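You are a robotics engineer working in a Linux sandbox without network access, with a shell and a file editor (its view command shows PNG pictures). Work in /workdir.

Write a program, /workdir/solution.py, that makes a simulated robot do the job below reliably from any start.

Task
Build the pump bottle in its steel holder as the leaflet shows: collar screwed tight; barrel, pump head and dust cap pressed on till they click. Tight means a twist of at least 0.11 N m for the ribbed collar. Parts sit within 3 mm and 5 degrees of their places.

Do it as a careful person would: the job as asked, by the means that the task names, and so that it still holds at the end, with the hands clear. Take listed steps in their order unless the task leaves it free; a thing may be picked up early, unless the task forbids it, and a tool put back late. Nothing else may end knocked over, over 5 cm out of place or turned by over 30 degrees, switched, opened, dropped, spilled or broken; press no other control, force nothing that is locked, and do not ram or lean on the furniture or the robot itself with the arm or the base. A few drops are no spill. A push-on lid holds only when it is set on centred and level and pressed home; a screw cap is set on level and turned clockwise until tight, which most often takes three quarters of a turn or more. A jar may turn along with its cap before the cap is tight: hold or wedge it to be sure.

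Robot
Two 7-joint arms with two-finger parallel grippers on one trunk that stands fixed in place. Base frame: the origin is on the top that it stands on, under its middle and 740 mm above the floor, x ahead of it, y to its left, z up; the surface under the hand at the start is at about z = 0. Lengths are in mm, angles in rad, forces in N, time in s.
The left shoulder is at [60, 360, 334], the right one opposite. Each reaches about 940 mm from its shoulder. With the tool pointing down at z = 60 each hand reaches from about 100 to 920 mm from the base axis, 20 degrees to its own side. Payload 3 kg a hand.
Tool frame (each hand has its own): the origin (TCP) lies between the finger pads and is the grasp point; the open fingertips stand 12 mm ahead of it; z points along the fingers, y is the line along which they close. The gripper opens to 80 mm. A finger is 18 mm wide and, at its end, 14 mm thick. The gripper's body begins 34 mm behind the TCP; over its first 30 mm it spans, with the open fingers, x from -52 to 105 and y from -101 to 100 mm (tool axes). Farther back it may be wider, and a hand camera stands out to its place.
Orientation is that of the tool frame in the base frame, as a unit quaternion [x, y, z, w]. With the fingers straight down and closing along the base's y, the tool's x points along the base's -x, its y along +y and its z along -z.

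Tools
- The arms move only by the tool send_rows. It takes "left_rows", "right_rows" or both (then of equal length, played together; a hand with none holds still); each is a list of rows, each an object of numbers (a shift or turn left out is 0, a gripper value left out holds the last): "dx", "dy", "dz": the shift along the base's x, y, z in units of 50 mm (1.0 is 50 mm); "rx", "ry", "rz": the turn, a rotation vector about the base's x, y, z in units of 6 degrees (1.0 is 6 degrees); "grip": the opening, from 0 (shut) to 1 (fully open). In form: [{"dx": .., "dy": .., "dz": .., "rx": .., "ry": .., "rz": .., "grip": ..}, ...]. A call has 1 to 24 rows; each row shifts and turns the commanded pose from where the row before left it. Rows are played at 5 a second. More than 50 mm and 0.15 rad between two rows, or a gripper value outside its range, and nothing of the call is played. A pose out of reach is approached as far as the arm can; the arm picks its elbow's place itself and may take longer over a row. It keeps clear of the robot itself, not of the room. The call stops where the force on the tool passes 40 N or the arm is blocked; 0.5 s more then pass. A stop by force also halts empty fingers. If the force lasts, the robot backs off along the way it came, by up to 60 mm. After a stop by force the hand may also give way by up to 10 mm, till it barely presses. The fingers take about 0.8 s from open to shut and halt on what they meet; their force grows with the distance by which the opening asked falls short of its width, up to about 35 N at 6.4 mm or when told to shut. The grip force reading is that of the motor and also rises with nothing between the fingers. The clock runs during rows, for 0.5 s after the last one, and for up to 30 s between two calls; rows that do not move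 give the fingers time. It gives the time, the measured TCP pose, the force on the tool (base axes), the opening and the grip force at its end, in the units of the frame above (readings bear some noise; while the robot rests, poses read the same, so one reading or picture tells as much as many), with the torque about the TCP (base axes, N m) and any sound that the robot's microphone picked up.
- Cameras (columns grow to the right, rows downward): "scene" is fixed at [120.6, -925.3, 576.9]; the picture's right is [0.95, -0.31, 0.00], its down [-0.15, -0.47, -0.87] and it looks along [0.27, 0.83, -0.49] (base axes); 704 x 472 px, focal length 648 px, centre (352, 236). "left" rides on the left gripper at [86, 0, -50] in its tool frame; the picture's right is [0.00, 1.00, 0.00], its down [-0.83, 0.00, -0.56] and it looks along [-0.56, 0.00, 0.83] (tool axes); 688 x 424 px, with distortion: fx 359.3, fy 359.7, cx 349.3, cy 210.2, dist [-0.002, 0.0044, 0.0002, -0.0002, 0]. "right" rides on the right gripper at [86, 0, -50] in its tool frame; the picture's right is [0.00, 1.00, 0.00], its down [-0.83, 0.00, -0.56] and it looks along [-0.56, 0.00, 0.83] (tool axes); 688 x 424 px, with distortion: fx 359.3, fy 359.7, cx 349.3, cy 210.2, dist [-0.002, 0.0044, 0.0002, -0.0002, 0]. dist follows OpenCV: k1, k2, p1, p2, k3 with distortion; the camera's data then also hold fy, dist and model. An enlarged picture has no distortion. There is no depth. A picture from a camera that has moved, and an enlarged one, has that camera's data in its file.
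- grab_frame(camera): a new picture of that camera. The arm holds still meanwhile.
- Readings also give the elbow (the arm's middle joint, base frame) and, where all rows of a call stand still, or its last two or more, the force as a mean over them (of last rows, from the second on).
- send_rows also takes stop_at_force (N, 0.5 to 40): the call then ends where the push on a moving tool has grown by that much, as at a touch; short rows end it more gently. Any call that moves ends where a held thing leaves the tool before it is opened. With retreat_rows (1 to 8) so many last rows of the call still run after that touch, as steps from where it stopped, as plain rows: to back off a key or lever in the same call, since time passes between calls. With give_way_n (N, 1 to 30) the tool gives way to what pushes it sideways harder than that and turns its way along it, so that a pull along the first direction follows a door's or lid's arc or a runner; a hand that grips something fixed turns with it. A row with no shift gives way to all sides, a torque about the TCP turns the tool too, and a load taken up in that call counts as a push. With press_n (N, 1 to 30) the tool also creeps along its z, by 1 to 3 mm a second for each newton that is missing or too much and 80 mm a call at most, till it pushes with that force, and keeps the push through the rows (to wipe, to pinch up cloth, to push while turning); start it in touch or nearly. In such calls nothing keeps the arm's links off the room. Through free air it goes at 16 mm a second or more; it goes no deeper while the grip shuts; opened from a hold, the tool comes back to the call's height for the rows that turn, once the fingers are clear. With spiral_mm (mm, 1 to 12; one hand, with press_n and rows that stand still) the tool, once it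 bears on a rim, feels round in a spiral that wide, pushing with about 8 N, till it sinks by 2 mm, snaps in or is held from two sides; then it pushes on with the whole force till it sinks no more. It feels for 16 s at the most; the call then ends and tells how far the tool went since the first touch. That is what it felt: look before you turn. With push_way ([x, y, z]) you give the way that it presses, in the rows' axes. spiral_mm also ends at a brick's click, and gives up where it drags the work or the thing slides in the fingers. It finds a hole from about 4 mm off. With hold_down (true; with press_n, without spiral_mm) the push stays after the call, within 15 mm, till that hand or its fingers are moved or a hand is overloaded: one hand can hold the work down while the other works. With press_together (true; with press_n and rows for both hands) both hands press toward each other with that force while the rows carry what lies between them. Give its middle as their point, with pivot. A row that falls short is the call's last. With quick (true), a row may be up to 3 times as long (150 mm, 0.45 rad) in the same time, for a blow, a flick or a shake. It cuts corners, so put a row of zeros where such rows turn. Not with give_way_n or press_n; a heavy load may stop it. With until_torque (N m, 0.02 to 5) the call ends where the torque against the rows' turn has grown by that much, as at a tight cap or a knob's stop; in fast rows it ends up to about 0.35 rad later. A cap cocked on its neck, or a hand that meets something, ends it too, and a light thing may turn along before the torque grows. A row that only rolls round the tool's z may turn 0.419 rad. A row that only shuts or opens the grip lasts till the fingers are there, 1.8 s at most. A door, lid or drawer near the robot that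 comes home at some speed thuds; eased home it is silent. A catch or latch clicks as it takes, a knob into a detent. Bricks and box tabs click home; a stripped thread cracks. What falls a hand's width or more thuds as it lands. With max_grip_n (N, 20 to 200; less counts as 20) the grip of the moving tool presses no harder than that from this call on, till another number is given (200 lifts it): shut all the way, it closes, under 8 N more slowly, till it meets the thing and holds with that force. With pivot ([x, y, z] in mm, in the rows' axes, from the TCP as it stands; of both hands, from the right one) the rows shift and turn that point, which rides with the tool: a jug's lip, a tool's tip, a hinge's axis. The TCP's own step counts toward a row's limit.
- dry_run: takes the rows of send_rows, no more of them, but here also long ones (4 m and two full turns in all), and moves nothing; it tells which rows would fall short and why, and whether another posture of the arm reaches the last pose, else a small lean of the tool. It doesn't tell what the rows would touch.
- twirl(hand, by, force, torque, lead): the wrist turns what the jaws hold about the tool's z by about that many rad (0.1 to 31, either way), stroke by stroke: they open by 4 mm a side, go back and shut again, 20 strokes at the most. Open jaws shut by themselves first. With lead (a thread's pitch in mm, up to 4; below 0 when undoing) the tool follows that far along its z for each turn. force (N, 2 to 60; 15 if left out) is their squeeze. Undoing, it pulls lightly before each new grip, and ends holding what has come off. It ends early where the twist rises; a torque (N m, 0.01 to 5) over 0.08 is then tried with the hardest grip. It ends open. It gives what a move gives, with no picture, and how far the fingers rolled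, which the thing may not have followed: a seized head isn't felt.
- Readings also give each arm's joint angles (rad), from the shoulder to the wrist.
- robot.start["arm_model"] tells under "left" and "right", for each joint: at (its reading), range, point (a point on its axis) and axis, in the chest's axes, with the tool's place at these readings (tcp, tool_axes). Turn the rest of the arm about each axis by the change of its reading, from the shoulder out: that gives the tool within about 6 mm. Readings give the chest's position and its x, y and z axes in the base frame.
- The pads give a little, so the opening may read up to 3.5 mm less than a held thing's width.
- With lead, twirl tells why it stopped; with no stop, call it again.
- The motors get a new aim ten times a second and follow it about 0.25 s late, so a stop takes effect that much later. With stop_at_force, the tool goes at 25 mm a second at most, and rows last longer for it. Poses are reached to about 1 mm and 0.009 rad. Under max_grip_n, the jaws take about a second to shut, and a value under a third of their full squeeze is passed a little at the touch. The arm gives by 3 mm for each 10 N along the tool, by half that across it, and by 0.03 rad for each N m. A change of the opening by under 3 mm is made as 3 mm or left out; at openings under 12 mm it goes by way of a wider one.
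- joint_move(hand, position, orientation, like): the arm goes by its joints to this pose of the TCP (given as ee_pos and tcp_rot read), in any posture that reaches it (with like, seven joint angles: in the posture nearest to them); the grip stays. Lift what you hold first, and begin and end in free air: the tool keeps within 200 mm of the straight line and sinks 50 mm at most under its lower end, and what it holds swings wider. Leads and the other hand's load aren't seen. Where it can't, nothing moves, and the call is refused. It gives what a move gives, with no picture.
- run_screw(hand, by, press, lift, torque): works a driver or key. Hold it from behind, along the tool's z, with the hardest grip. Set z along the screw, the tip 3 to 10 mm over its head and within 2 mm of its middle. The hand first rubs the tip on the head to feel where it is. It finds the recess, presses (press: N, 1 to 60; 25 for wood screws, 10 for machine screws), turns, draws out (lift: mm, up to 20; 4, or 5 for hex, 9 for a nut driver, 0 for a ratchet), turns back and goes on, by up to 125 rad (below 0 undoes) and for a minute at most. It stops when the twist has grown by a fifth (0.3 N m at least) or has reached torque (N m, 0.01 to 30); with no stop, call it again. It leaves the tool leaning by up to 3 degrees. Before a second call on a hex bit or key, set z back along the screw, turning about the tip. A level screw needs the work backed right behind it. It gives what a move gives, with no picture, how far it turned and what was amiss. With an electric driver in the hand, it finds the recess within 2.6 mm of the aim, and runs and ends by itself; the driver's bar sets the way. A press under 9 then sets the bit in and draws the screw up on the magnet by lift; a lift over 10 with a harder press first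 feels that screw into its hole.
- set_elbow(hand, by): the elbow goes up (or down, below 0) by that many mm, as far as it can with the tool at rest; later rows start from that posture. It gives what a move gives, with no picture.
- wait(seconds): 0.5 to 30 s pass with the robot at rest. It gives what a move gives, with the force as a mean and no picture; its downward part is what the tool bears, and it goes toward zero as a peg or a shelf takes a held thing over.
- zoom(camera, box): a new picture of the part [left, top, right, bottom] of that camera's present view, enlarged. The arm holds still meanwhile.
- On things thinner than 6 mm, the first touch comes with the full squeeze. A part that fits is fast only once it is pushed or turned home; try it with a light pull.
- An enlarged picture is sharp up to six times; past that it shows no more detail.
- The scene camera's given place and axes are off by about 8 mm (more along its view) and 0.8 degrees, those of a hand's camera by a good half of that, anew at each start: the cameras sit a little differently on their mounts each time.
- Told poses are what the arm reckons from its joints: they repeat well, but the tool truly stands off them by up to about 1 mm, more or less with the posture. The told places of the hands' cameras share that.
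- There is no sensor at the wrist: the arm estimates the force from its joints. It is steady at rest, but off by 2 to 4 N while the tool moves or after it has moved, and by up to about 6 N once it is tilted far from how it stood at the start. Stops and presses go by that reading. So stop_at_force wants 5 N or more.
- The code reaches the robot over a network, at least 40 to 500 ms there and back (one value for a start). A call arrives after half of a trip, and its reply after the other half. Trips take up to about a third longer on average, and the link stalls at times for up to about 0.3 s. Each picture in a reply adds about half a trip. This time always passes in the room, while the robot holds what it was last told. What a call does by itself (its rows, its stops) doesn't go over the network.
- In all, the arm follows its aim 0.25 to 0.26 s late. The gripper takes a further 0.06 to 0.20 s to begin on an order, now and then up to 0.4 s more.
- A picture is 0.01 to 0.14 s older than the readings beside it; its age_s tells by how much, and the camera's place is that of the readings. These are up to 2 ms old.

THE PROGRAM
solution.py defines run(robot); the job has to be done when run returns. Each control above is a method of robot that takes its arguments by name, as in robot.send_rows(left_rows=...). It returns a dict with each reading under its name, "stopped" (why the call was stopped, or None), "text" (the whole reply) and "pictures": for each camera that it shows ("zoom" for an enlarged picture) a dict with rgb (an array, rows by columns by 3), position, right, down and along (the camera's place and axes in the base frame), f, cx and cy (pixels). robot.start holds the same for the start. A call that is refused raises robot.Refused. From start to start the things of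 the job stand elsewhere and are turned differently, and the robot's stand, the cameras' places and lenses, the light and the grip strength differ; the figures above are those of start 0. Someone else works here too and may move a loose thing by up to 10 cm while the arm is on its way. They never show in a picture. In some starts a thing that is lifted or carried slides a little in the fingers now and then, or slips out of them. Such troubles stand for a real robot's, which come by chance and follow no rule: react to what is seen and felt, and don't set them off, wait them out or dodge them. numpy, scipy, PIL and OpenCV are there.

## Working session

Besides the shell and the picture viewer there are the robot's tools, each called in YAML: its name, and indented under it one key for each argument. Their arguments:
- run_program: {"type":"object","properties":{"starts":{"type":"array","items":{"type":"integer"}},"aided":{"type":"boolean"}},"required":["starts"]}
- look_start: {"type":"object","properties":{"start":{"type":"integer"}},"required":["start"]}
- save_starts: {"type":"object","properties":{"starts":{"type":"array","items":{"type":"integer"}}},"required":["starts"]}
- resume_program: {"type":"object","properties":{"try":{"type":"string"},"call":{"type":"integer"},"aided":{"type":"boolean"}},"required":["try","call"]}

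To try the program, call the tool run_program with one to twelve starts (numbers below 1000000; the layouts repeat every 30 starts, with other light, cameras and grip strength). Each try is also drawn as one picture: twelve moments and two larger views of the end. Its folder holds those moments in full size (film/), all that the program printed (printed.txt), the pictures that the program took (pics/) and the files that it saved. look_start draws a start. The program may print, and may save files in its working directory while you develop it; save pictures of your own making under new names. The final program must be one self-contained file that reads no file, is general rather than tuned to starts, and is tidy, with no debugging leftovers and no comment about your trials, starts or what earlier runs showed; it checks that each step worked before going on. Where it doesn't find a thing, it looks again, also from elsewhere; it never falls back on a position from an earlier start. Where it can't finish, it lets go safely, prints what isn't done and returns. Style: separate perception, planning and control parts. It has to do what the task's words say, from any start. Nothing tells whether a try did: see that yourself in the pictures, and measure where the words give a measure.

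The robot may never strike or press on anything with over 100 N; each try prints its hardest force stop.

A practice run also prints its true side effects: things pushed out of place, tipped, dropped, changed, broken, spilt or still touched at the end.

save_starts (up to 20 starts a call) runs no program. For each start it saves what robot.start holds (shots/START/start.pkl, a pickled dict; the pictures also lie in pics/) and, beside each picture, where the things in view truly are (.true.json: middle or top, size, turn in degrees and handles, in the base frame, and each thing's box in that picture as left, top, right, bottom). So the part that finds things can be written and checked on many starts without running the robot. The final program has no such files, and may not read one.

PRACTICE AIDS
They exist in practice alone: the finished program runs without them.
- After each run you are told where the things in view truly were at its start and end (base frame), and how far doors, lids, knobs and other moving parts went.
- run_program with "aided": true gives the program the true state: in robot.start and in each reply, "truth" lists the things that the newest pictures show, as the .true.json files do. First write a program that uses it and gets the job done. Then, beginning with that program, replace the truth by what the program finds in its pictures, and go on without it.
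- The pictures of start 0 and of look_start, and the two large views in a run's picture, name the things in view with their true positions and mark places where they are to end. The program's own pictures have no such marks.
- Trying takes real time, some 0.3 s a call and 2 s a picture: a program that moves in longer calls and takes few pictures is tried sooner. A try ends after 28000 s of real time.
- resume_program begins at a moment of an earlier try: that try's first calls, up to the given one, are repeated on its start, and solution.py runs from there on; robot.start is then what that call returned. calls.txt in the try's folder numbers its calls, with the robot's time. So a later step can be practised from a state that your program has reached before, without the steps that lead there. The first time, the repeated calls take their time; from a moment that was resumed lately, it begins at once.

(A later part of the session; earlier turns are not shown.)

View /tmp/m.png

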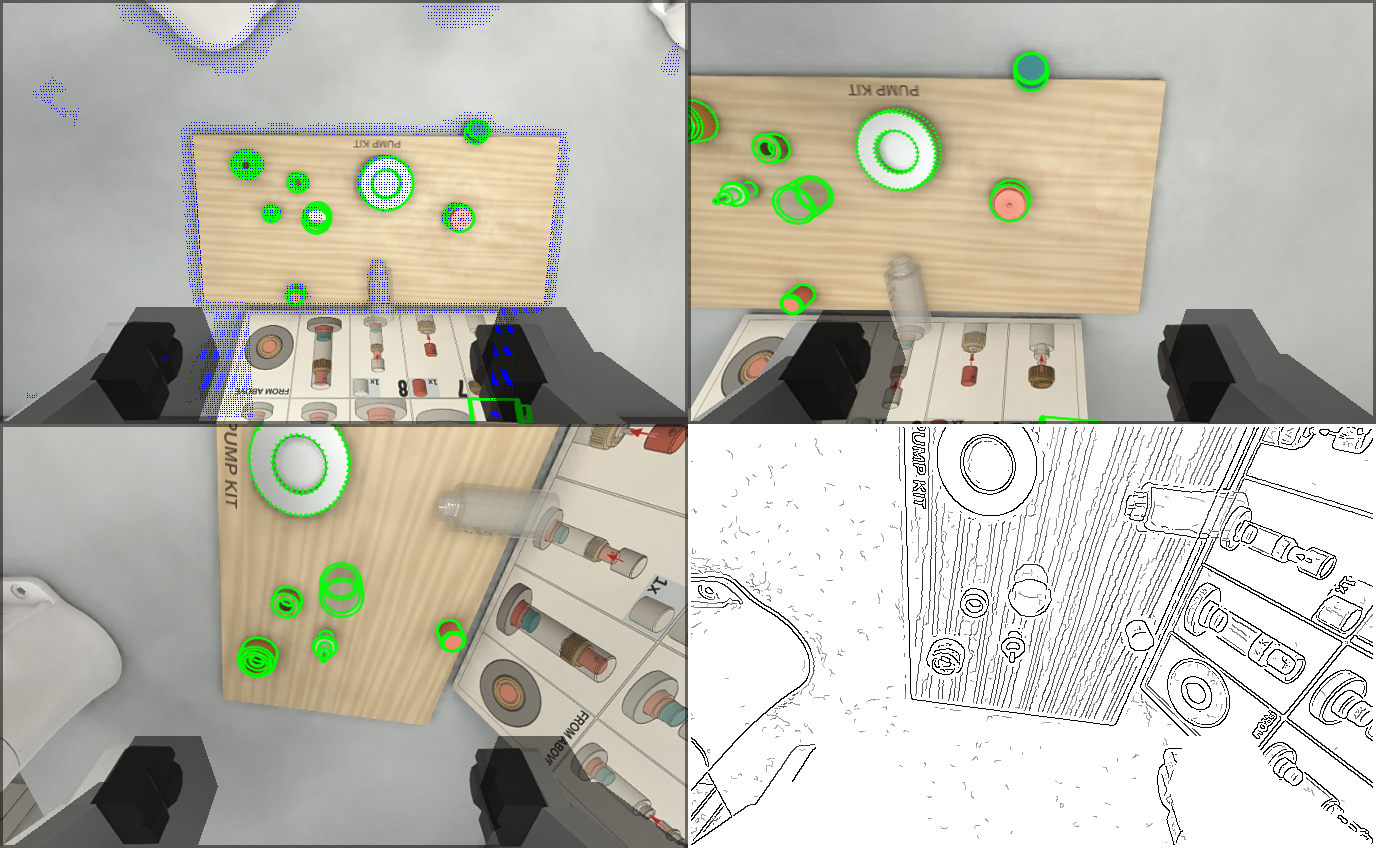

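```bash
cd /workdir; ls; ls src dev; cat src/00_parts.py; cat src/10_perception.py
```

```text
dev
pics
runs
shots
solution.py
src
start0
tab.py
dev:
P.py
ba.py
kin.py
lib0.py
mont.py
t_survey.py

src:
00_parts.py
10_perception.py
"""Builds the pump bottle in its steel holder.

The file has four parts: the kit (what the parts look like and how they go together),
perception, planning and control. Lengths are in mm and forces in N. Every part is a solid
of revolution, so its pose is the middle of its base and the direction of its axis.
"""
from dataclasses import dataclass, field
from functools import cached_property
from itertools import combinations

import cv2
import numpy as np
from scipy.optimize import least_squares
from scipy.spatial.transform import Rotation

X, Y, UP = np.eye(3)
BOARD_TOP = 9.0


def unit(v):
    v = np.asarray(v, float)
    return v / np.maximum(np.linalg.norm(v, axis=-1, keepdims=True), 1e-9)


def heading(angle):
    """The level unit vector that points the given number of degrees to the left of ahead."""
    return np.array([np.cos(np.radians(angle)), np.sin(np.radians(angle)), 0.0])


def bearing(v):
    return float(np.degrees(np.arctan2(v[1], v[0])))


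def wrap(angle):
    return (angle + 180.0) % 360.0 - 180.0


def level_distance(a, b):
    return float(np.hypot(a[0] - b[0], a[1] - b[1]))


# ======================================================================================
# The kit
# ======================================================================================

@dataclass(frozen=True)
class Kind:
    name: str
    profile: tuple          # half section as (radius, height) corners
    tint: tuple             # (log red/green, log blue/green) against a neutral grey
    clear: bool = False     # whether one can see through it
    seat: float = 0.0       # height of its base over the holder's base once it is in place
    hold: float = 0.0       # height of the grasp point over its base
    width: float = 0.0      # its width between the pads
    rest: float = 0.0       # how far over its seat it stands before it is pressed or screwed

    @cached_property
    def height(self):
        return max(h for _, h in self.profile)

    @cached_property
    def radius(self):
        return max(r for r, _ in self.profile)


GREY, WOOD, BROWN = (0.02, -0.03), (0.12, -0.19), (0.2, -0.36)
SALMON, TEAL, GOLD = (0.5, -0.14), (-0.6, 0.03), (0.27, -0.62)

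HOLDER = Kind("holder", ((0, 0), (40, 0), (40, 17), (39, 18), (22, 18), (20.7, 16.7), (20.7, 10),
                         (0, 10)), GREY)
RING = Kind("ring", ((8, 0), (14, 0), (14, 14), (8, 14)), BROWN)
FOOT = Kind("foot", ((0, 0), (20, 0), (20, 18.5), (16.3, 18.5), (16.3, 23.3), (15.1, 24.5),
                     (2.5, 24.5), (2.5, 29), (0, 29)), SALMON, seat=10, hold=23, width=40)
PISTON = Kind("piston", ((0, 6), (3, 6), (3, 1.2), (4.2, 0), (15.8, 0), (15.8, 13), (14.3, 14.5),
                         (0, 14.5)), TEAL, seat=34, hold=15, width=31.6)
BARREL = Kind("barrel", ((16.5, 0), (20, 0), (20, 76), (11, 76), (11, 90), (8, 90), (8, 74),
                         (16.5, 74)), GREY, clear=True, seat=28, hold=78, width=40, rest=4.5)
PUMP = Kind("pump", ((0, 0), (7.65, 0), (7.65, 20), (12, 20), (12, 22.5), (6.5, 22.5), (6.5, 34),
                     (2.5, 34), (2.5, 46), (0, 46)), GREY, seat=98, hold=37, width=13)
COLLAR = Kind("collar", ((13, 0), (20, 0), (20, 18), (16.5, 18), (16.5, 24), (13, 24), (13, 16.5),
                         (7.5, 16.5), (7.5, 14.5), (13, 14.5)), GOLD, seat=106, hold=17, width=40,
              rest=4.5)
HEAD = Kind("head", ((0, 16), (2.7, 16), (2.7, 0), (12, 0), (12, 24.5), (10.5, 26), (0, 26)),
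            SALMON, seat=128, hold=22, width=24, rest=5.5)
CAP = Kind("cap", ((16.7, 0), (20, 0), (20, 36), (0, 36), (0, 34), (16.7, 34)), GREY, clear=True,
           seat=124, hold=33, width=40, rest=1.0)

STEPS = (FOOT, PISTON, BARREL, PUMP, COLLAR, HEAD, CAP)


@dataclass
class Thing:
    """A part at a pose, with the score (0 to 1) by which the pictures support it."""
    kind: Kind
    base: np.ndarray
    axis: np.ndarray = field(default_factory=UP.copy)
    score: float = 0.0

    def at(self, height):
        return self.base + height * self.axis

    @property
    def middle(self):
        return self.at(self.kind.height / 2)

    @property
    def lean(self):
        return float(np.degrees(np.arccos(np.clip(self.axis[2], -1, 1))))


# ======================================================================================
# Perception
# ======================================================================================

EDGE_BINS = 8


@dataclass
class Mount:
    """What is learnt about a hand camera: its error on the mount and its colour cast."""
    shift: np.ndarray = field(default_factory=lambda: np.zeros(3))
    turn: np.ndarray = field(default_factory=lambda: np.zeros(3))
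    grey: np.ndarray = field(default_factory=lambda: np.zeros(2))

    def correct(self, centre, axes):
        """The true centre and axes (rows: right, down, along) for the told ones."""
        return centre + self.shift @ axes, Rotation.from_rotvec(self.turn).as_matrix() @ axes


class View:
    """One picture with its camera. `hidden` lists convex bodies that stand in the way."""

    def __init__(self, picture, mount, hidden=()):
        self.rgb, self.mount, self.hidden = np.asarray(picture["rgb"]), mount, hidden
        self.f, self.middle = picture["f"], np.array([picture["cx"], picture["cy"]])
        if picture.get("dist") is not None:
            cx, cy = self.middle
            lens = np.array([[self.f, 0, cx], [0, picture.get("fy", self.f), cy], [0, 0, 1]])
            plain = np.array([[self.f, 0, cx], [0, self.f, cy], [0, 0, 1]])
            maps = cv2.initUndistortRectifyMap(lens, np.asarray(picture["dist"], float), None,
                                               plain, self.rgb.shape[1::-1], cv2.CV_32FC1)
            self.rgb = cv2.remap(self.rgb, *maps, cv2.INTER_CUBIC, borderMode=cv2.BORDER_REPLICATE)
        u, _, v = np.linalg.svd([picture["right"], picture["down"], picture["along"]])
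        self.told = np.asarray(picture["position"], float), u @ v
        self._edge_maps = {}

    @property
    def camera(self):
        return self.mount.correct(*self.told)

    def project(self, points):
        centre, axes = self.camera
        local = (points - centre) @ axes.T
        return self.f * local[..., :2] / np.maximum(local[..., 2:], 1.0) + self.middle

    def index(self, u, v):
        """Flat pixel numbers; what lies outside falls on the rim, which is never usable."""
        rows, columns = self.rgb.shape[:2]
        return (np.clip(v + 0.5, 0, rows - 1).astype(np.int32) * columns
                + np.clip(u + 0.5, 0, columns - 1).astype(np.int32))

    def sample(self, image, points):
        """The image's values where the points show, and whether they can be seen at all."""
        pixels = self.project(points)
        at = self.index(pixels[..., 0], pixels[..., 1])
        return image.reshape((-1,) + image.shape[2:])[at], self.usable.ravel()[at]

    def scale(self, point):
        """Pixels per mm at a point."""
        centre, axes = self.camera
        return self.f / max((point - centre) @ axes[2], 1.0)

    @cached_property
    def usable(self):
        mask = np.zeros(self.rgb.shape[:2], np.uint8)
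        mask[3:-3, 3:-3] = 1
        for corners in self.hidden:
            pixels = np.clip(self.project(corners), -2e4, 2e4).astype(np.int32)
            cv2.fillConvexPoly(mask, cv2.convexHull(pixels), 0)
        return mask.astype(bool)

    @cached_property
    def log(self):
        return cv2.GaussianBlur(np.log(self.rgb.astype(np.float32) + 8), (0, 0), 1.0)

    @cached_property
    def raw_tint(self):
        log = np.log(cv2.GaussianBlur(self.rgb.astype(np.float32), (0, 0), 1.2) + 2)
        return log[..., ::2] - log[..., 1:2]

    @property
    def tint(self):
        return self.raw_tint - self.mount.grey.astype(np.float32)

    @cached_property
    def edges(self):
        """Thin edges: strength (0 to 1) and direction. Colours are weighed so that what is
        common in the picture, grain and noise, counts least."""
        gx, gy = (cv2.Sobel(self.log, cv2.CV_32F, *d).reshape(-1, 3) for d in ((1, 0), (0, 1)))
        common = np.vstack([gx[::7], gy[::7]])
        common = common[np.abs(common).sum(1) > 1e-5]
        kept = common
        for _ in range(4):
            values, vectors = np.linalg.eigh(kept.T @ kept / len(kept) + 1e-6 * np.eye(3))
            whiten = (vectors / np.sqrt(values)).astype(np.float32)
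            kept = common[((common @ whiten) ** 2).sum(1) < 9]
        gx, gy = gx @ whiten, gy @ whiten
        xx, yy, xy = ((a * b).sum(1).reshape(self.rgb.shape[:2])
                      for a, b in ((gx, gx), (gy, gy), (gx, gy)))
        across = 0.5 * np.arctan2(2 * xy, xx - yy)
        size = np.sqrt((xx + yy + np.hypot(xx - yy, 2 * xy)) / 2)
        dx, dy = (np.clip(40 * size * f(across), -3e4, 3e4).astype(np.int16)
                  for f in (np.cos, np.sin))
        thin = cv2.Canny(dx, dy, 100, 140, L2gradient=True) > 0
        return thin * self.usable * size ** 2 / (size ** 2 + 20), across + np.pi / 2

    def edge_map(self, blur):
        """For each direction, how near each pixel is to an edge, less the clutter around."""
        blur = 2 ** (max(round(2 * np.log2(blur)), 0) / 2)
        if blur not in self._edge_maps:
            strength, direction = self.edges
            maps = []
            for k in range(EDGE_BINS):
                agree = np.cos(direction - k * np.pi / EDGE_BINS) ** 16
                near = cv2.GaussianBlur((strength * agree).astype(np.float32), (0, 0), blur)
                near = np.tanh(near * blur * 3.0)
                maps.append(near - 0.6 * cv2.blur(near, (int(10 * blur) | 1,) * 2))
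            self._edge_maps[blur] = np.stack(maps, -1).ravel()
        return self._edge_maps[blur]


class Outline:
    """Points on the rims and flanks of a part, and from which elevations each one shows."""
    ELEVATIONS = np.radians(np.arange(-90, 91, 5))

    def __init__(self, kind, per_rim, step):
        corners = np.array(kind.profile, float)
        rims, rows = [], []
        for r, h in sorted(kind.profile, reverse=True):
            if r > 1.5 * step and all(np.hypot(r - a, h - b) > 0.4 * step for a, b in rims):
                rims.append((r, h))
                n = max(8, int(per_rim * r / kind.radius))
                rows += [(r, h, a, 2 * np.pi * r / n, 0) for a in np.arange(n) * 2 * np.pi / n]
        for (r, low), (r2, high) in zip(corners, np.roll(corners, -1, 0)):
            if r > 0 and abs(r2 - r) < 0.1 and high - low > 2:
                n = int(np.ceil((high - low) / step / 2))
                rows += [(r, low + (k + 0.5) / n * (high - low), side * np.pi / 2,
                          (high - low) / n, 1) for k in range(n) for side in (-1, 1)]
        r, h, angle, length, flank = np.array(rows).T
        cos, sin, rim = np.cos(angle), np.sin(angle), 1 - flank
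        # Weights of: base, axis, toward the camera, sideways and two terms for its nearness.
        self.points = np.array([r ** 0, h, r * cos, r * sin, flank * r ** 2,
                                -flank * sin * r ** 3 / 2], np.float32)
        self.tangents = (np.array([flank, -sin * rim, cos * rim]) * length).astype(np.float32)
        self.shows = np.ones((len(self.ELEVATIONS), len(r)), np.float32)
        solid = np.zeros((400, 400), np.uint8)
        cv2.fillPoly(solid, [np.round(corners * 4).astype(np.int32)], 1)
        solid = cv2.erode(solid, np.ones((3, 3)), borderValue=1)
        solid[0] = 0
        way = np.arange(1.0, 100, 0.7)[:, None]
        for k, e in enumerate(self.ELEVATIONS):
            column = np.clip(4 * np.hypot(r * cos + way * np.cos(e), r * sin), 0, 399).astype(int)
            row = np.clip(4 * (h + way * np.sin(e)), 0, 399).astype(int)
            self.shows[k, solid[row, column].any(0)] = 0.4 if kind.clear else 0.0
        self.centre_height = kind.height / 2

    def trace(self, view, bases, axes):
        """For each pose and point: pixel, direction of the outline, and visible length."""
        centre, turn = view.camera
        base, axis = (bases - centre) @ turn.T, axes @ turn.T
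        sight = -(base + self.centre_height * axis)
        along = (sight * axis).sum(1, keepdims=True)
        off = np.linalg.norm(sight - along * axis, axis=1, keepdims=True)
        toward = (sight - along * axis) / np.maximum(off, 1e-6)
        side, reach = np.cross(axis, toward), np.maximum(off, 45.0)
        frame = np.stack([base, axis, toward, side, toward / reach, side / reach ** 2], -1)
        frame = frame.astype(np.float32).transpose(1, 0, 2)
        (x, y, z), (tx, ty, tz) = frame @ self.points, frame[..., 1:4] @ self.tangents
        z = np.maximum(z, 1)
        x, y = x / z, y / z
        du, dv = tx - x * tz, ty - y * tz
        shows = self.shows[np.round((np.degrees(np.arctan2(along, off)) + 90) / 5).astype(int)[:, 0]]
        return (view.f * x + view.middle[0], view.f * y + view.middle[1], np.arctan2(dv, du),
                shows * np.hypot(du, dv))


class Finder:
    """Finds the pose at which one kind of part agrees best with a set of views."""

    def __init__(self, kind):
        self.kind = kind
        self.rough, self.fine = Outline(kind, 16, 4.0), Outline(kind, 56, 1.2)

    def colour_match(self, tint):
        """1 where a tint may be this part's, 0 where it is the wood's or another part's."""
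        own, wood = np.array(self.kind.tint), np.array(WOOD)
        way = own - wood
        share = (tint - wood) @ way / (way @ way)
        astray = np.abs((tint - wood) @ np.array([way[1], -way[0]])) / np.linalg.norm(way)
        full = 0.4 if self.kind.clear else 0.6
        return (np.clip(2 * share / full - 1, 0, 1)
                * np.clip(2 - astray / (0.04 + 0.15 * np.linalg.norm(way) * np.abs(share)), 0, 1))

    def edge_score(self, views, bases, axes, blur):
        """The share of the visible outline that lies within about `blur` mm of an edge."""
        outline = self.rough if blur > 1.4 else self.fine
        hit, length, whole = np.zeros((3, len(bases)))
        for view in views:
            u, v, direction, weight = outline.trace(view, bases, axes)
            at = view.index(u, v)
            bins = np.round(direction * (EDGE_BINS / np.pi)).astype(np.int32) % EDGE_BINS
            near = view.edge_map(blur * view.scale(bases.mean(0)))[at * EDGE_BINS + bins]
            whole += weight.sum(1) / len(views)
            weight = weight * view.usable.ravel()[at]
            hit += (near * weight).sum(1)
            length += weight.sum(1)
        return hit / np.maximum(length, whole * min(1.5, 0.4 * len(views)))

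    def colour_score(self, views, bases, axes):
        heights = np.linspace(0.12, 0.8, 6)[:, None] * self.kind.height
        points = bases[:, None] + heights * axes[:, None]
        match, count = np.zeros((2, len(bases)))
        for view in views:
            tint, seen = view.sample(view.raw_tint, points)
            match += (self.colour_match(tint - view.mount.grey) * seen).sum(1)
            count += seen.sum(1)
        return match / np.maximum(count, 3)

    def score(self, views, bases, axes, blur):
        return (self.edge_score(views, bases, axes, blur)
                * (0.3 + 0.7 * self.colour_score(views, bases, axes)))

    def refine(self, views, start, shifts, turns=(), finest=0.25, score=None):
        """Climbs from `start`. `shifts` (mm) and `turns` (changes of the axis) are the
        freedoms, each as long as its expected error."""
        score = score or self.edge_score
        half = self.kind.height / 2
        moves = np.array([np.r_[s, 0, 0, 0] for s in shifts] + [np.r_[0, 0, 0, t] for t in turns])
        sizes = np.linalg.norm(moves * np.repeat([1, max(half, self.kind.radius)], 3), axis=1)
        moves, spread = moves / sizes[:, None], sizes
        pose, random = np.r_[start.middle, start.axis], np.random.default_rng(0)
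        count = 60 * len(moves)
        while True:
            blur = max(0.45 * spread.max(), finest)
            trial = pose + (random.normal(size=(count, len(moves))) * spread) @ moves
            trial[0] = pose
            trial[:, 3:] = unit(trial[:, 3:])
            values = score(views, trial[:, :3] - half * trial[:, 3:], trial[:, 3:], blur)
            best = np.argsort(-values)[:len(moves) + 1]
            close = best[np.abs(trial[best, :3] - trial[best[0], :3]).max(1) < 1.5 * blur]
            pose = trial[close].mean(0)
            pose[3:] = unit(pose[3:])
            if spread.max() < 0.6 * finest:
                return Thing(self.kind, pose[:3] - half * pose[3:], pose[3:], float(values[best[0]]))
            spread = np.minimum(spread, 0.72 * spread.max())

    def slide(self, views, start, error):
        """Refines the place of a part whose height and axis are known."""
        return self.refine(views, start, (error * X, error * Y))

    def tumble(self, views, start, error, lean, **options):
        """Refines all of the pose."""
        first = unit(np.cross(start.axis, X if abs(start.axis[0]) < 0.7 else Y))
        return self.refine(views, start, error * np.eye(3),
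                           (lean * first, lean * np.cross(start.axis, first)), **options)

    def search(self, views, spots, axes):
        """The likeliest poses with the part resting on any of the spots along any of the axes."""
        half, found = self.kind.height / 2, []
        for axis in axes:
            rise = half * abs(axis[2]) + self.kind.radius * np.hypot(*axis[:2])
            bases = spots + rise * UP - half * axis
            values = self.score(views, bases, np.tile(axis, (len(bases), 1)), 2.2)
            for _ in range(2):
                k = values.argmax()
                found.append(Thing(self.kind, bases[k], axis, values[k]))
                values[np.linalg.norm(bases - bases[k], axis=1) < 25] = -1
        found.sort(key=lambda thing: -thing.score)
        distinct = []
        for thing in found:
            if all(np.linalg.norm(thing.middle - other.middle) > 15 or thing.axis @ other.axis < 0.7
                   for other in distinct):
                distinct.append(thing)
        return [self.tumble(views, thing, 3.0, 0.2, finest=0.9, score=self.score)
                for thing in distinct[:5]]


def match_features(views):
    """Pairs of views, with the rays (in camera axes) of the features that both show."""
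    sift, features = cv2.SIFT_create(contrastThreshold=0.02, enable_precise_upscale=True), []
    for view in views:
        points, codes = sift.detectAndCompute(cv2.cvtColor(view.rgb, cv2.COLOR_RGB2GRAY),
                                              view.usable.astype(np.uint8))
        pixels = np.array([p.pt for p in points]).reshape(-1, 2)
        features.append((np.c_[(pixels - view.middle) / view.f, np.ones(len(pixels))], codes))
    pairs = []
    for i, j in combinations(range(len(views)), 2):
        if min(len(features[i][0]), len(features[j][0])) < 2:
            continue
        good = [(a.queryIdx, a.trainIdx)
                for a, b in cv2.BFMatcher().knnMatch(features[i][1], features[j][1], k=2)
                if a.distance < 0.75 * b.distance]
        if len(good) > 4:
            first, second = np.array(good).T
            pairs.append((views[i], views[j], features[i][0][first], features[j][0][second]))
    return pairs


def triangulate(view_a, view_b, rays_a, rays_b):
    """Where matched rays come nearest to each other, and by how much they miss (mm)."""
    (centre_a, axes_a), (centre_b, axes_b) = view_a.camera, view_b.camera
    a, b, between = unit(rays_a @ axes_a), unit(rays_b @ axes_b), centre_b - centre_a
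    normal = np.cross(a, b)
    area = np.maximum(np.linalg.norm(normal, axis=1), 1e-6)
    depth = (np.cross(between, b) * normal).sum(1) / area ** 2
    return centre_a + a * depth[:, None], normal @ between / area


def calibrate(mount, views):
    """Learns the camera's error on its mount by making matched rays meet, and returns the
    points where they do."""
    def sound(pairs, limit):
        kept = []
        for a, b, rays_a, rays_b in pairs:
            points, miss = triangulate(a, b, rays_a, rays_b)
            good = ((np.abs(miss) < limit) & (points[:, 2] > -30) & (points[:, 2] < 290)
                    & (np.abs(points[:, :2] - (450, -150)) < (400, 600)).all(1))
            if good.sum() > 4:
                kept.append((a, b, rays_a[good], rays_b[good]))
        return kept

    def misses(x):
        mount.shift, mount.turn = x[:3], x[3:] / 400
        return np.concatenate([triangulate(*pair)[1] for pair in pairs] + [x / 10])

    pairs, x = match_features(views), np.r_[mount.shift, 400 * mount.turn]
    for limit in (18.0, 2.5):
        pairs = sound(pairs, limit)
        x = least_squares(misses, x, loss="cauchy", f_scale=limit / 6).x
        misses(x)
    return np.vstack([np.zeros((0, 3))] + [triangulate(*pair)[0] for pair in sound(pairs, 1.5)])


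@dataclass
class Board:
    """The wooden board; `length` is the direction of its long side."""
    middle: np.ndarray
    length: np.ndarray
    half: np.ndarray

    def outside(self, points):
        """Level distance beyond the board's edge (below 0 on the board)."""
        offset = (points - self.middle)[..., :2]
        local = np.abs(np.stack([offset @ self.length[:2], offset @ np.cross(UP, self.length)[:2]], -1))
        return (local - self.half).max(-1)

    def ground(self, points):
        return np.where(self.outside(points) < 0, BOARD_TOP, 0.0)


@dataclass
class Leaflet:
    """The leaning leaflet: the middle of its lower edge, the normal of its face, its size."""
    foot: np.ndarray
    normal: np.ndarray
    half_width: float
    height: float = 270.0

    def distance(self, points):
        offset = points - self.foot
        aside = np.abs(offset @ unit(np.cross(UP, self.normal))) - self.half_width
        return np.maximum(np.maximum(offset @ self.normal, aside), points[..., 2] - self.height)


def table_grid(step):
    """Points that cover the part of the table within the arms' reach, at the board's height."""
    x, y = np.meshgrid(np.arange(70, 760, step), np.arange(-760, 440, step), indexing="ij")
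    return np.stack([x, y, np.full(x.shape, BOARD_TOP)], -1)


def learn_grey(view):
    """The colour cast of a camera, from a view that mostly shows the grey table."""
    tint, seen = view.sample(view.raw_tint, table_grid(6.0))
    tint = tint[seen]
    grey = np.median(tint, 0)
    for reach in (0.15, 0.08, 0.05, 0.03):
        cool = tint[np.linalg.norm(tint - grey, axis=1) < reach]
        grey = np.median(cool, 0) if len(cool) else grey
    return grey


def find_board(views, step=2.0):
    grid = table_grid(step)
    votes, count = np.zeros((2,) + grid.shape[:2])
    for view in views:
        tint, seen = view.sample(view.tint, grid)
        votes += seen & (np.linalg.norm(tint - WOOD, axis=-1) < 0.09)
        count += seen
    wood = cv2.morphologyEx((votes > 0.6 * count).astype(np.uint8), cv2.MORPH_OPEN, np.ones((7, 7)))
    found, labels, stats, _ = cv2.connectedComponentsWithStats(wood)
    if found < 2 or stats[1:, cv2.CC_STAT_AREA].max() * step ** 2 < 200 ** 2:
        return None
    points = grid[labels == 1 + stats[1:, cv2.CC_STAT_AREA].argmax()][:, :2]
    middle, size, angle = cv2.minAreaRect(points.astype(np.float32))
    length = heading(angle if size[0] > size[1] else angle + 90)
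    return Board(np.r_[middle, BOARD_TOP], length * np.sign(length[1] + 1e-9),
                 np.array([max(size), min(size)]) / 2 + step / 2)


def find_leaflet(points, board):
    """Fits a leaning plane to the raised feature points beside the board."""
    points = points[(points[:, 2] > 15) & (board.outside(points) > 0)]
    if len(points) < 30:
        return None
    a, b, c = points[np.random.default_rng(0).integers(len(points), size=(3, 300))]
    normals = unit(np.cross(b - a, c - a))
    on = np.abs(points @ normals.T - (a * normals).sum(1)) < 3
    leaning = (np.abs(normals[:, 2]) > 0.2) & (np.abs(normals[:, 2]) < 0.85)
    face = points[on[:, (on.sum(0) * leaning).argmax()]]
    if len(face) < 25 or not leaning.any():
        return None
    middle = face.mean(0)
    normal = np.linalg.svd(face - middle, full_matrices=False)[2][2]
    normal = normal * np.sign(normal[2])
    across = unit(np.cross(UP, normal))
    slope = np.cross(normal, across)
    low, high = np.percentile((face - middle) @ across, (0.3, 99.7))
    foot = middle + across * (low + high) / 2 - slope * middle[2] / slope[2]
    return Leaflet(foot, normal, (high - low) / 2 + 30)


def occupied_spots(views, board, leaflet):
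    """Spots on the table or the board over which every view shows something else than them."""
    grid = table_grid(4.0).reshape(-1, 3)
    grid[:, 2] = board.ground(grid)
    if leaflet is not None:
        grid = grid[leaflet.distance(grid + 12 * UP) > 0]
    probes = grid + 8 * UP
    odd, count = np.zeros((2, len(grid)))
    for view in views:
        centre = view.camera[0]
        behind = probes + (probes - centre) * (8 / (centre[2] - probes[:, 2:]))
        edge = board.outside(behind)
        tint, seen = view.sample(view.tint, probes)
        busy, _ = view.sample(cv2.blur(view.edges[0].astype(np.float32), (25, 25)), probes)
        wood, grey = (np.linalg.norm(tint - t, axis=1) < 0.045 for t in (WOOD, (0, 0)))
        odd += seen & np.where(edge < -4, ~wood, np.where(edge < 4, ~wood & ~grey,
                                                          ~grey | (busy > 0.02)))
        count += seen
    return grid[(odd > 0.7 * count) & (count >= min(2, len(views)))]


def overlap(a, b):
    """Whether two poses claim the same room."""
    lines = [thing.at(np.linspace(0.2, 0.8, 7)[:, None] * thing.kind.height) for thing in (a, b)]
    gap = np.linalg.norm(lines[0][:, None] - lines[1][None], axis=-1).min()
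    return gap < 0.6 * (a.kind.radius + b.kind.radius)


def find_things(finders, views, spots, known=()):
    """Looks for each finder's part on the spots, upright or tumbled, clear of `known` ones."""
    found = list(known)
    tumbled = [heading(angle) for angle in range(0, 360, 20)] + [-UP]
    for finder in finders:
        kind = finder.kind
        free = np.ones(len(spots), bool)
        for thing in found:
            free &= np.linalg.norm((spots - thing.middle)[:, :2], axis=1) > 0.8 * thing.kind.radius
        tinted = finder.colour_score(views, spots, np.tile(0.4 * UP, (len(spots), 1)))
        likely = spots[free & (tinted > 0.3)]
        best = None
        for axes in ([UP], tumbled) if len(likely) else ():
            for thing in finder.search(views, likely, axes):
                if not any(overlap(thing, other) for other in found):
                    thing.score *= 1.1 if thing.lean < 10 else 1.0
                    best = thing if best is None or thing.score > best.score else best
            if kind in (HOLDER, RING):
                break
        if best is not None and best.score > 0.1:
            found.append(best)
    return found[len(known):]
```

```bash
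cd /workdir; cat dev/P.py dev/t_survey.py dev/lib0.py dev/kin.py; ls runs
```

```text
import sys,pickle,glob,time
src=''.join(open('/workdir/src/'+f).read() for f in sorted(__import__('os').listdir('/workdir/src')) if f.endswith('.py'))
import types
M=types.ModuleType('sol'); sys.modules['sol']=M; open('/tmp/sol_cat.py','w').write(src); exec(compile(src,'/tmp/sol_cat.py','exec'),M.__dict__)
globals().update({k:v for k,v in M.__dict__.items() if not k.startswith('__')})
np.set_printoptions(precision=2,suppress=True,linewidth=200)
NAMES={'steel bottle holder':HOLDER,'bottle foot':FOOT,'piston':PISTON,'frosted barrel':BARREL,'pump':PUMP,'ribbed collar':COLLAR,'pump head':HEAD,'dust cap':CAP}
def fingers(state,h):
    P=np.array(state[h+'_ee_pos']); Q=Rotation.from_quat(state[h+'_tcp_rot']).as_matrix(); o=state[h+'_opening']/2; out=[]
    for s in(-1,1):
        out.append(np.array([[x,s*(o+y),z] for x in(-11,11) for y in(-1,16) for z in(-7,14)])@Q.T+P)
        out.append(np.array([[x,s*(o+y),z] for x in(-12,12) for y,z in((6,0),(17,0),(10,-34),(30,-34),(30,-20))])@Q.T+P)
    return out
def draw(view,things,s=1,fd={}):
    im=cv2.resize(view.rgb[:,:,::-1],None,fx=s,fy=s,interpolation=cv2.INTER_CUBIC)
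    for t in things:
        F=fd.get(t.kind) or fd.setdefault(t.kind,Finder(t.kind))
        u,v,d,w=F.fine.trace(view,t.base[None],t.axis[None])
        for a,b,c in zip(u[0],v[0],w[0]):
            if c>0 and abs(a)<5000 and abs(b)<5000: cv2.circle(im,(int(((a+.5)*s-.5)*4),int(((b+.5)*s-.5)*4)),3,(0,255,0),-1,cv2.LINE_AA,2)
    return im
from P import *
FD={k:Finder(k) for k in (HOLDER,FOOT,PISTON,COLLAR,HEAD,RING,PUMP,BARREL,CAP)}
for f in sorted(glob.glob('/workdir/runs/024*/survey.pkl')):
    if len(sys.argv)>1 and f.split('start')[1][:2] not in sys.argv[1:]: continue
    d=pickle.load(open(f,'rb')); T={t['name']:t for v in d for t in v['truth']}
    t0=time.time(); m=Mount(); V=[View(v['pic'],m,fingers(v['state'],'left')) for v in d]
    m.grey=learn_grey(V[0]); b0=find_board(V[:1]); pts=calibrate(m,V); B=find_board(V); L=find_leaflet(pts,B); t1=time.time()
    print(f[23:26],m.grey,m.shift,np.degrees(m.turn),len(pts),'board',B.middle[:2]-T['pump kit board']['centre'][:2],B.half,'leaf',L.foot[:2]-T['pump bottle leaflet']['centre'][:2],L.normal,round(L.half_width))
    spots=occupied_spots(V,B,L); th=find_things(FD.values(),V,spots); s='   %d spots %.1f %.1f s '%(len(spots),t1-t0,time.time()-t1)
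    for t in th:
        n=[n for n,k in NAMES.items() if k is t.kind]
        e=np.linalg.norm(t.middle-T[n[0]]['centre']) if n else 0
        s+='| %s %.2f e%.1f l%d%s '%(t.kind.name[:4],t.score,e,t.lean,' y%d'%wrap(bearing(t.axis)-T[n[0]]['yaw']) if t.kind is BARREL and t.lean>45 else '')
    print(s)
    ims=[draw(v,th) for v in V]
    for im,v in zip(ims,V):
        im[~v.usable]//=2
    for u in V[0].project(spots): cv2.circle(ims[0],tuple(u.astype(int).tolist()),0,(255,0,0),-1)
    e=np.repeat((255-V[3].edges[0]*255).astype('u1')[...,None],3,2)
    cv2.imwrite('/tmp/m.png',np.vstack([np.hstack([ims[0],ims[1]]),np.hstack([ims[3],e])]))
import numpy as np, pickle, json
from scipy.spatial.transform import Rotation as Rot
from PIL import Image
def down(yaw=0.0):
    return Rot.from_euler('z',yaw).as_matrix()@np.diag([-1.,1,-1])
class R:
    def __init__(s,robot):
        s.r=robot; s.last=robot.start; s.cmd={}
        for h in('left','right'): s.sync(h)
    def pose(s,h): return np.array(s.last[h+'_ee_pos']),Rot.from_quat(s.last[h+'_tcp_rot']).as_matrix()
    def sync(s,h): s.cmd[h]=s.pose(h)
    def move(s,h,p,Rm=None,grip=None,step=40,ang=0.13,**kw):
        p0,R0=s.pose(h)
        if Rm is None: Rm=R0
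        d=np.array(p,float)-p0; rv=Rot.from_matrix(Rm@R0.T).as_rotvec()
        n=max(1,int(np.ceil(max(np.linalg.norm(d)/step,np.linalg.norm(rv)/ang))))
        row=dict(zip(('dx','dy','dz'),(d/n/50).tolist())); row.update(zip(('rx','ry','rz'),(np.degrees(rv)/n/6).tolist()))
        if grip is not None: row['grip']=grip
        while n>0:
            k=min(n,24); n-=k
            s.last=s.r.send_rows(**{h+'_rows':[row]*k},**kw)
            if s.last['stopped']: print('STOP',s.last['stopped']); break
        return s.last
    def pic(s,cam,name,box=None):
        o=s.r.grab_frame(camera=cam) if box is None else s.r.zoom(camera=cam,box=[int(b) for b in box])
        p=o['pictures'][cam if box is None else 'zoom']
        Image.fromarray(p['rgb']).save(name+'.png')
        pickle.dump(o,open(name+'.pkl','wb'))
        return p
def proj(p,X):
    d=np.array(X,float)-p['position']; z=d@p['along']
    return np.array([p['cx']+p['f']*(d@p['right'])/z,p['cy']+p['f']*(d@p['down'])/z])
np.set_printoptions(precision=2,suppress=True,linewidth=200)
def ori(yaw,tilt=0):
    return Rot.from_euler('z',np.radians(yaw)).as_matrix()@Rot.from_euler('y',np.radians(tilt)).as_matrix()@down()
def look(c,yaw,tilt,dist):
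    Rm=ori(yaw,tilt)
    al=Rm@np.array([-0.5615,0,0.8274]); cam=np.array(c)-al*dist
    return cam-Rm@np.array([86,0,-50.]),Rm
def zoomat(r,h,name,c,half):
    P,Q=r.pose(h); cam=P+Q@np.array([86,0,-50.])
    p=dict(position=cam,right=Q@[0,1,0],down=Q@[-0.8274,0,-0.5615],along=Q@[-0.5615,0,0.8274],f=359.3,cx=349.3,cy=210.2)
    u=proj(p,c); s=half*359.3/((np.array(c)-cam)@p['along'])
    pickle.dump(r.last,open(name+'_state.pkl','wb'))
    return r.pic(h,name,[max(0,u[0]-s*1.6),max(0,u[1]-s),min(688,u[0]+s*1.6),min(424,u[1]+s)])
def grip(r,h,g,**kw):
    r.last=r.r.send_rows(**{h+'_rows':[{'grip':g/80}]},**kw); return r.last
def show(r,tag,h='left'):
    p,Rm=r.pose(h); L=r.last
    print(tag,L['clock'],p,'F',L[h+'_force'],'T',L[h+'_torque'],'op',L[h+'_opening'],L[h+'_grip_force'],L['stopped'],[k+': '+str(v) for k,v in L.items() if not k.startswith(('left','right','chest','clock','stopped','text','pictures','truth','arm_model'))])
def tru(r,name,cam='left'):
    o=r.r.grab_frame(camera=cam)
    for t in o['truth']:
        if name in t['name']: return t
def fine(r,h,p,Rm=None,tol=0.45):
    for i in range(5):
        r.move(h,p,Rm)
        if np.linalg.norm((r.pose(h)[0]-p)[:2])<tol: break
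def rows(r,h,rs,**kw):
    r.last=r.r.send_rows(**{h+'_rows':rs},**kw); return r.last
def sidepic(r,name,c,half=45):
    u=proj(r.r.start['pictures']['scene'],c); r.pic('scene',name,[u[0]-half,u[1]-half*.67,u[0]+half,u[1]+half*.67])
import numpy as np, pickle, json
from scipy.spatial.transform import Rotation as Rot
def rod(a,t):
    K=np.array([[0,-a[2],a[1]],[a[2],0,-a[0]],[-a[1],a[0],0]])
    return np.eye(3)+np.sin(t)*K+(1-np.cos(t))*K@K
class Kin:
    def __init__(s,m,chest):
        s.at=np.array(m['at']); s.rng=np.array(m['range']); s.pt=np.array(m['point'])+chest
        s.ax=np.array(m['axis']); s.ax/=np.linalg.norm(s.ax,axis=1)[:,None]
        s.tcp=np.array(m['tcp'])+chest; s.R=np.array(m['tool_axes']).T
    def fk(s,q):
        R=np.eye(3); t=np.zeros(3); P=[];A=[]
        for i in range(7):
            P.append(R@s.pt[i]+t); A.append(R@s.ax[i])
            Ri=rod(s.ax[i],q[i]-s.at[i]); t=t+R@(s.pt[i]-Ri@s.pt[i]); R=R@Ri
        return R@s.tcp+t,R@s.R,np.array(P),np.array(A)
    def ik(s,p,Rm,q,it=100):
        q=np.array(q,float)
        for k in range(it):
            x,R,P,A=s.fk(q)
            e=np.r_[(p-x)/300,Rot.from_matrix(Rm@R.T).as_rotvec()]
            if np.abs(e).max()<1e-3: return q,True
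            J=np.vstack([np.cross(A,x-P).T/300,A.T])
            free=np.ones(7,bool)
            for _ in range(3):
                Jf=J*free
                dq=Jf.T@np.linalg.solve(Jf@Jf.T+1e-3*np.eye(6),e)
                dq*=min(1,0.3/np.abs(dq).max())
                hit=((q+dq<s.rng[:,0])&(q<=s.rng[:,0]+1e-6))|((q+dq>s.rng[:,1])&(q>=s.rng[:,1]-1e-6))
                if not hit.any(): break
                free&=~hit
            q=np.clip(q+dq,s.rng[:,0],s.rng[:,1])
        return q,False
def down(yaw=0.0):
    return Rot.from_euler('z',yaw).as_matrix()@np.diag([-1.,1,-1])
def truth(s):
    T={}
    for c in ['scene','left','right']:
        for t in json.load(open(f'/workdir/shots/{s}/pics/000_{c}.true.json'))['things']: T[t['name']]=t
    return T
002_start1
004_start0
005_start0
006_start22
007_start22
008_start22
009_start22
010_start22
010_start7
011_start112
011_start142
011_start172
011_start22
011_start52
011_start82
012_start5
013_start22
014_start22
015_start22
016_start22
017_start22
018_start22
019_start22
020_start22
021_start22
022_start0
023_start30
023_start32
023_start37
023_start48
024_start30
024_start32
024_start33
024_start35
024_start37
024_start39
024_start41
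024_start43
024_start48
024_start50
024_start55
024_start56
```

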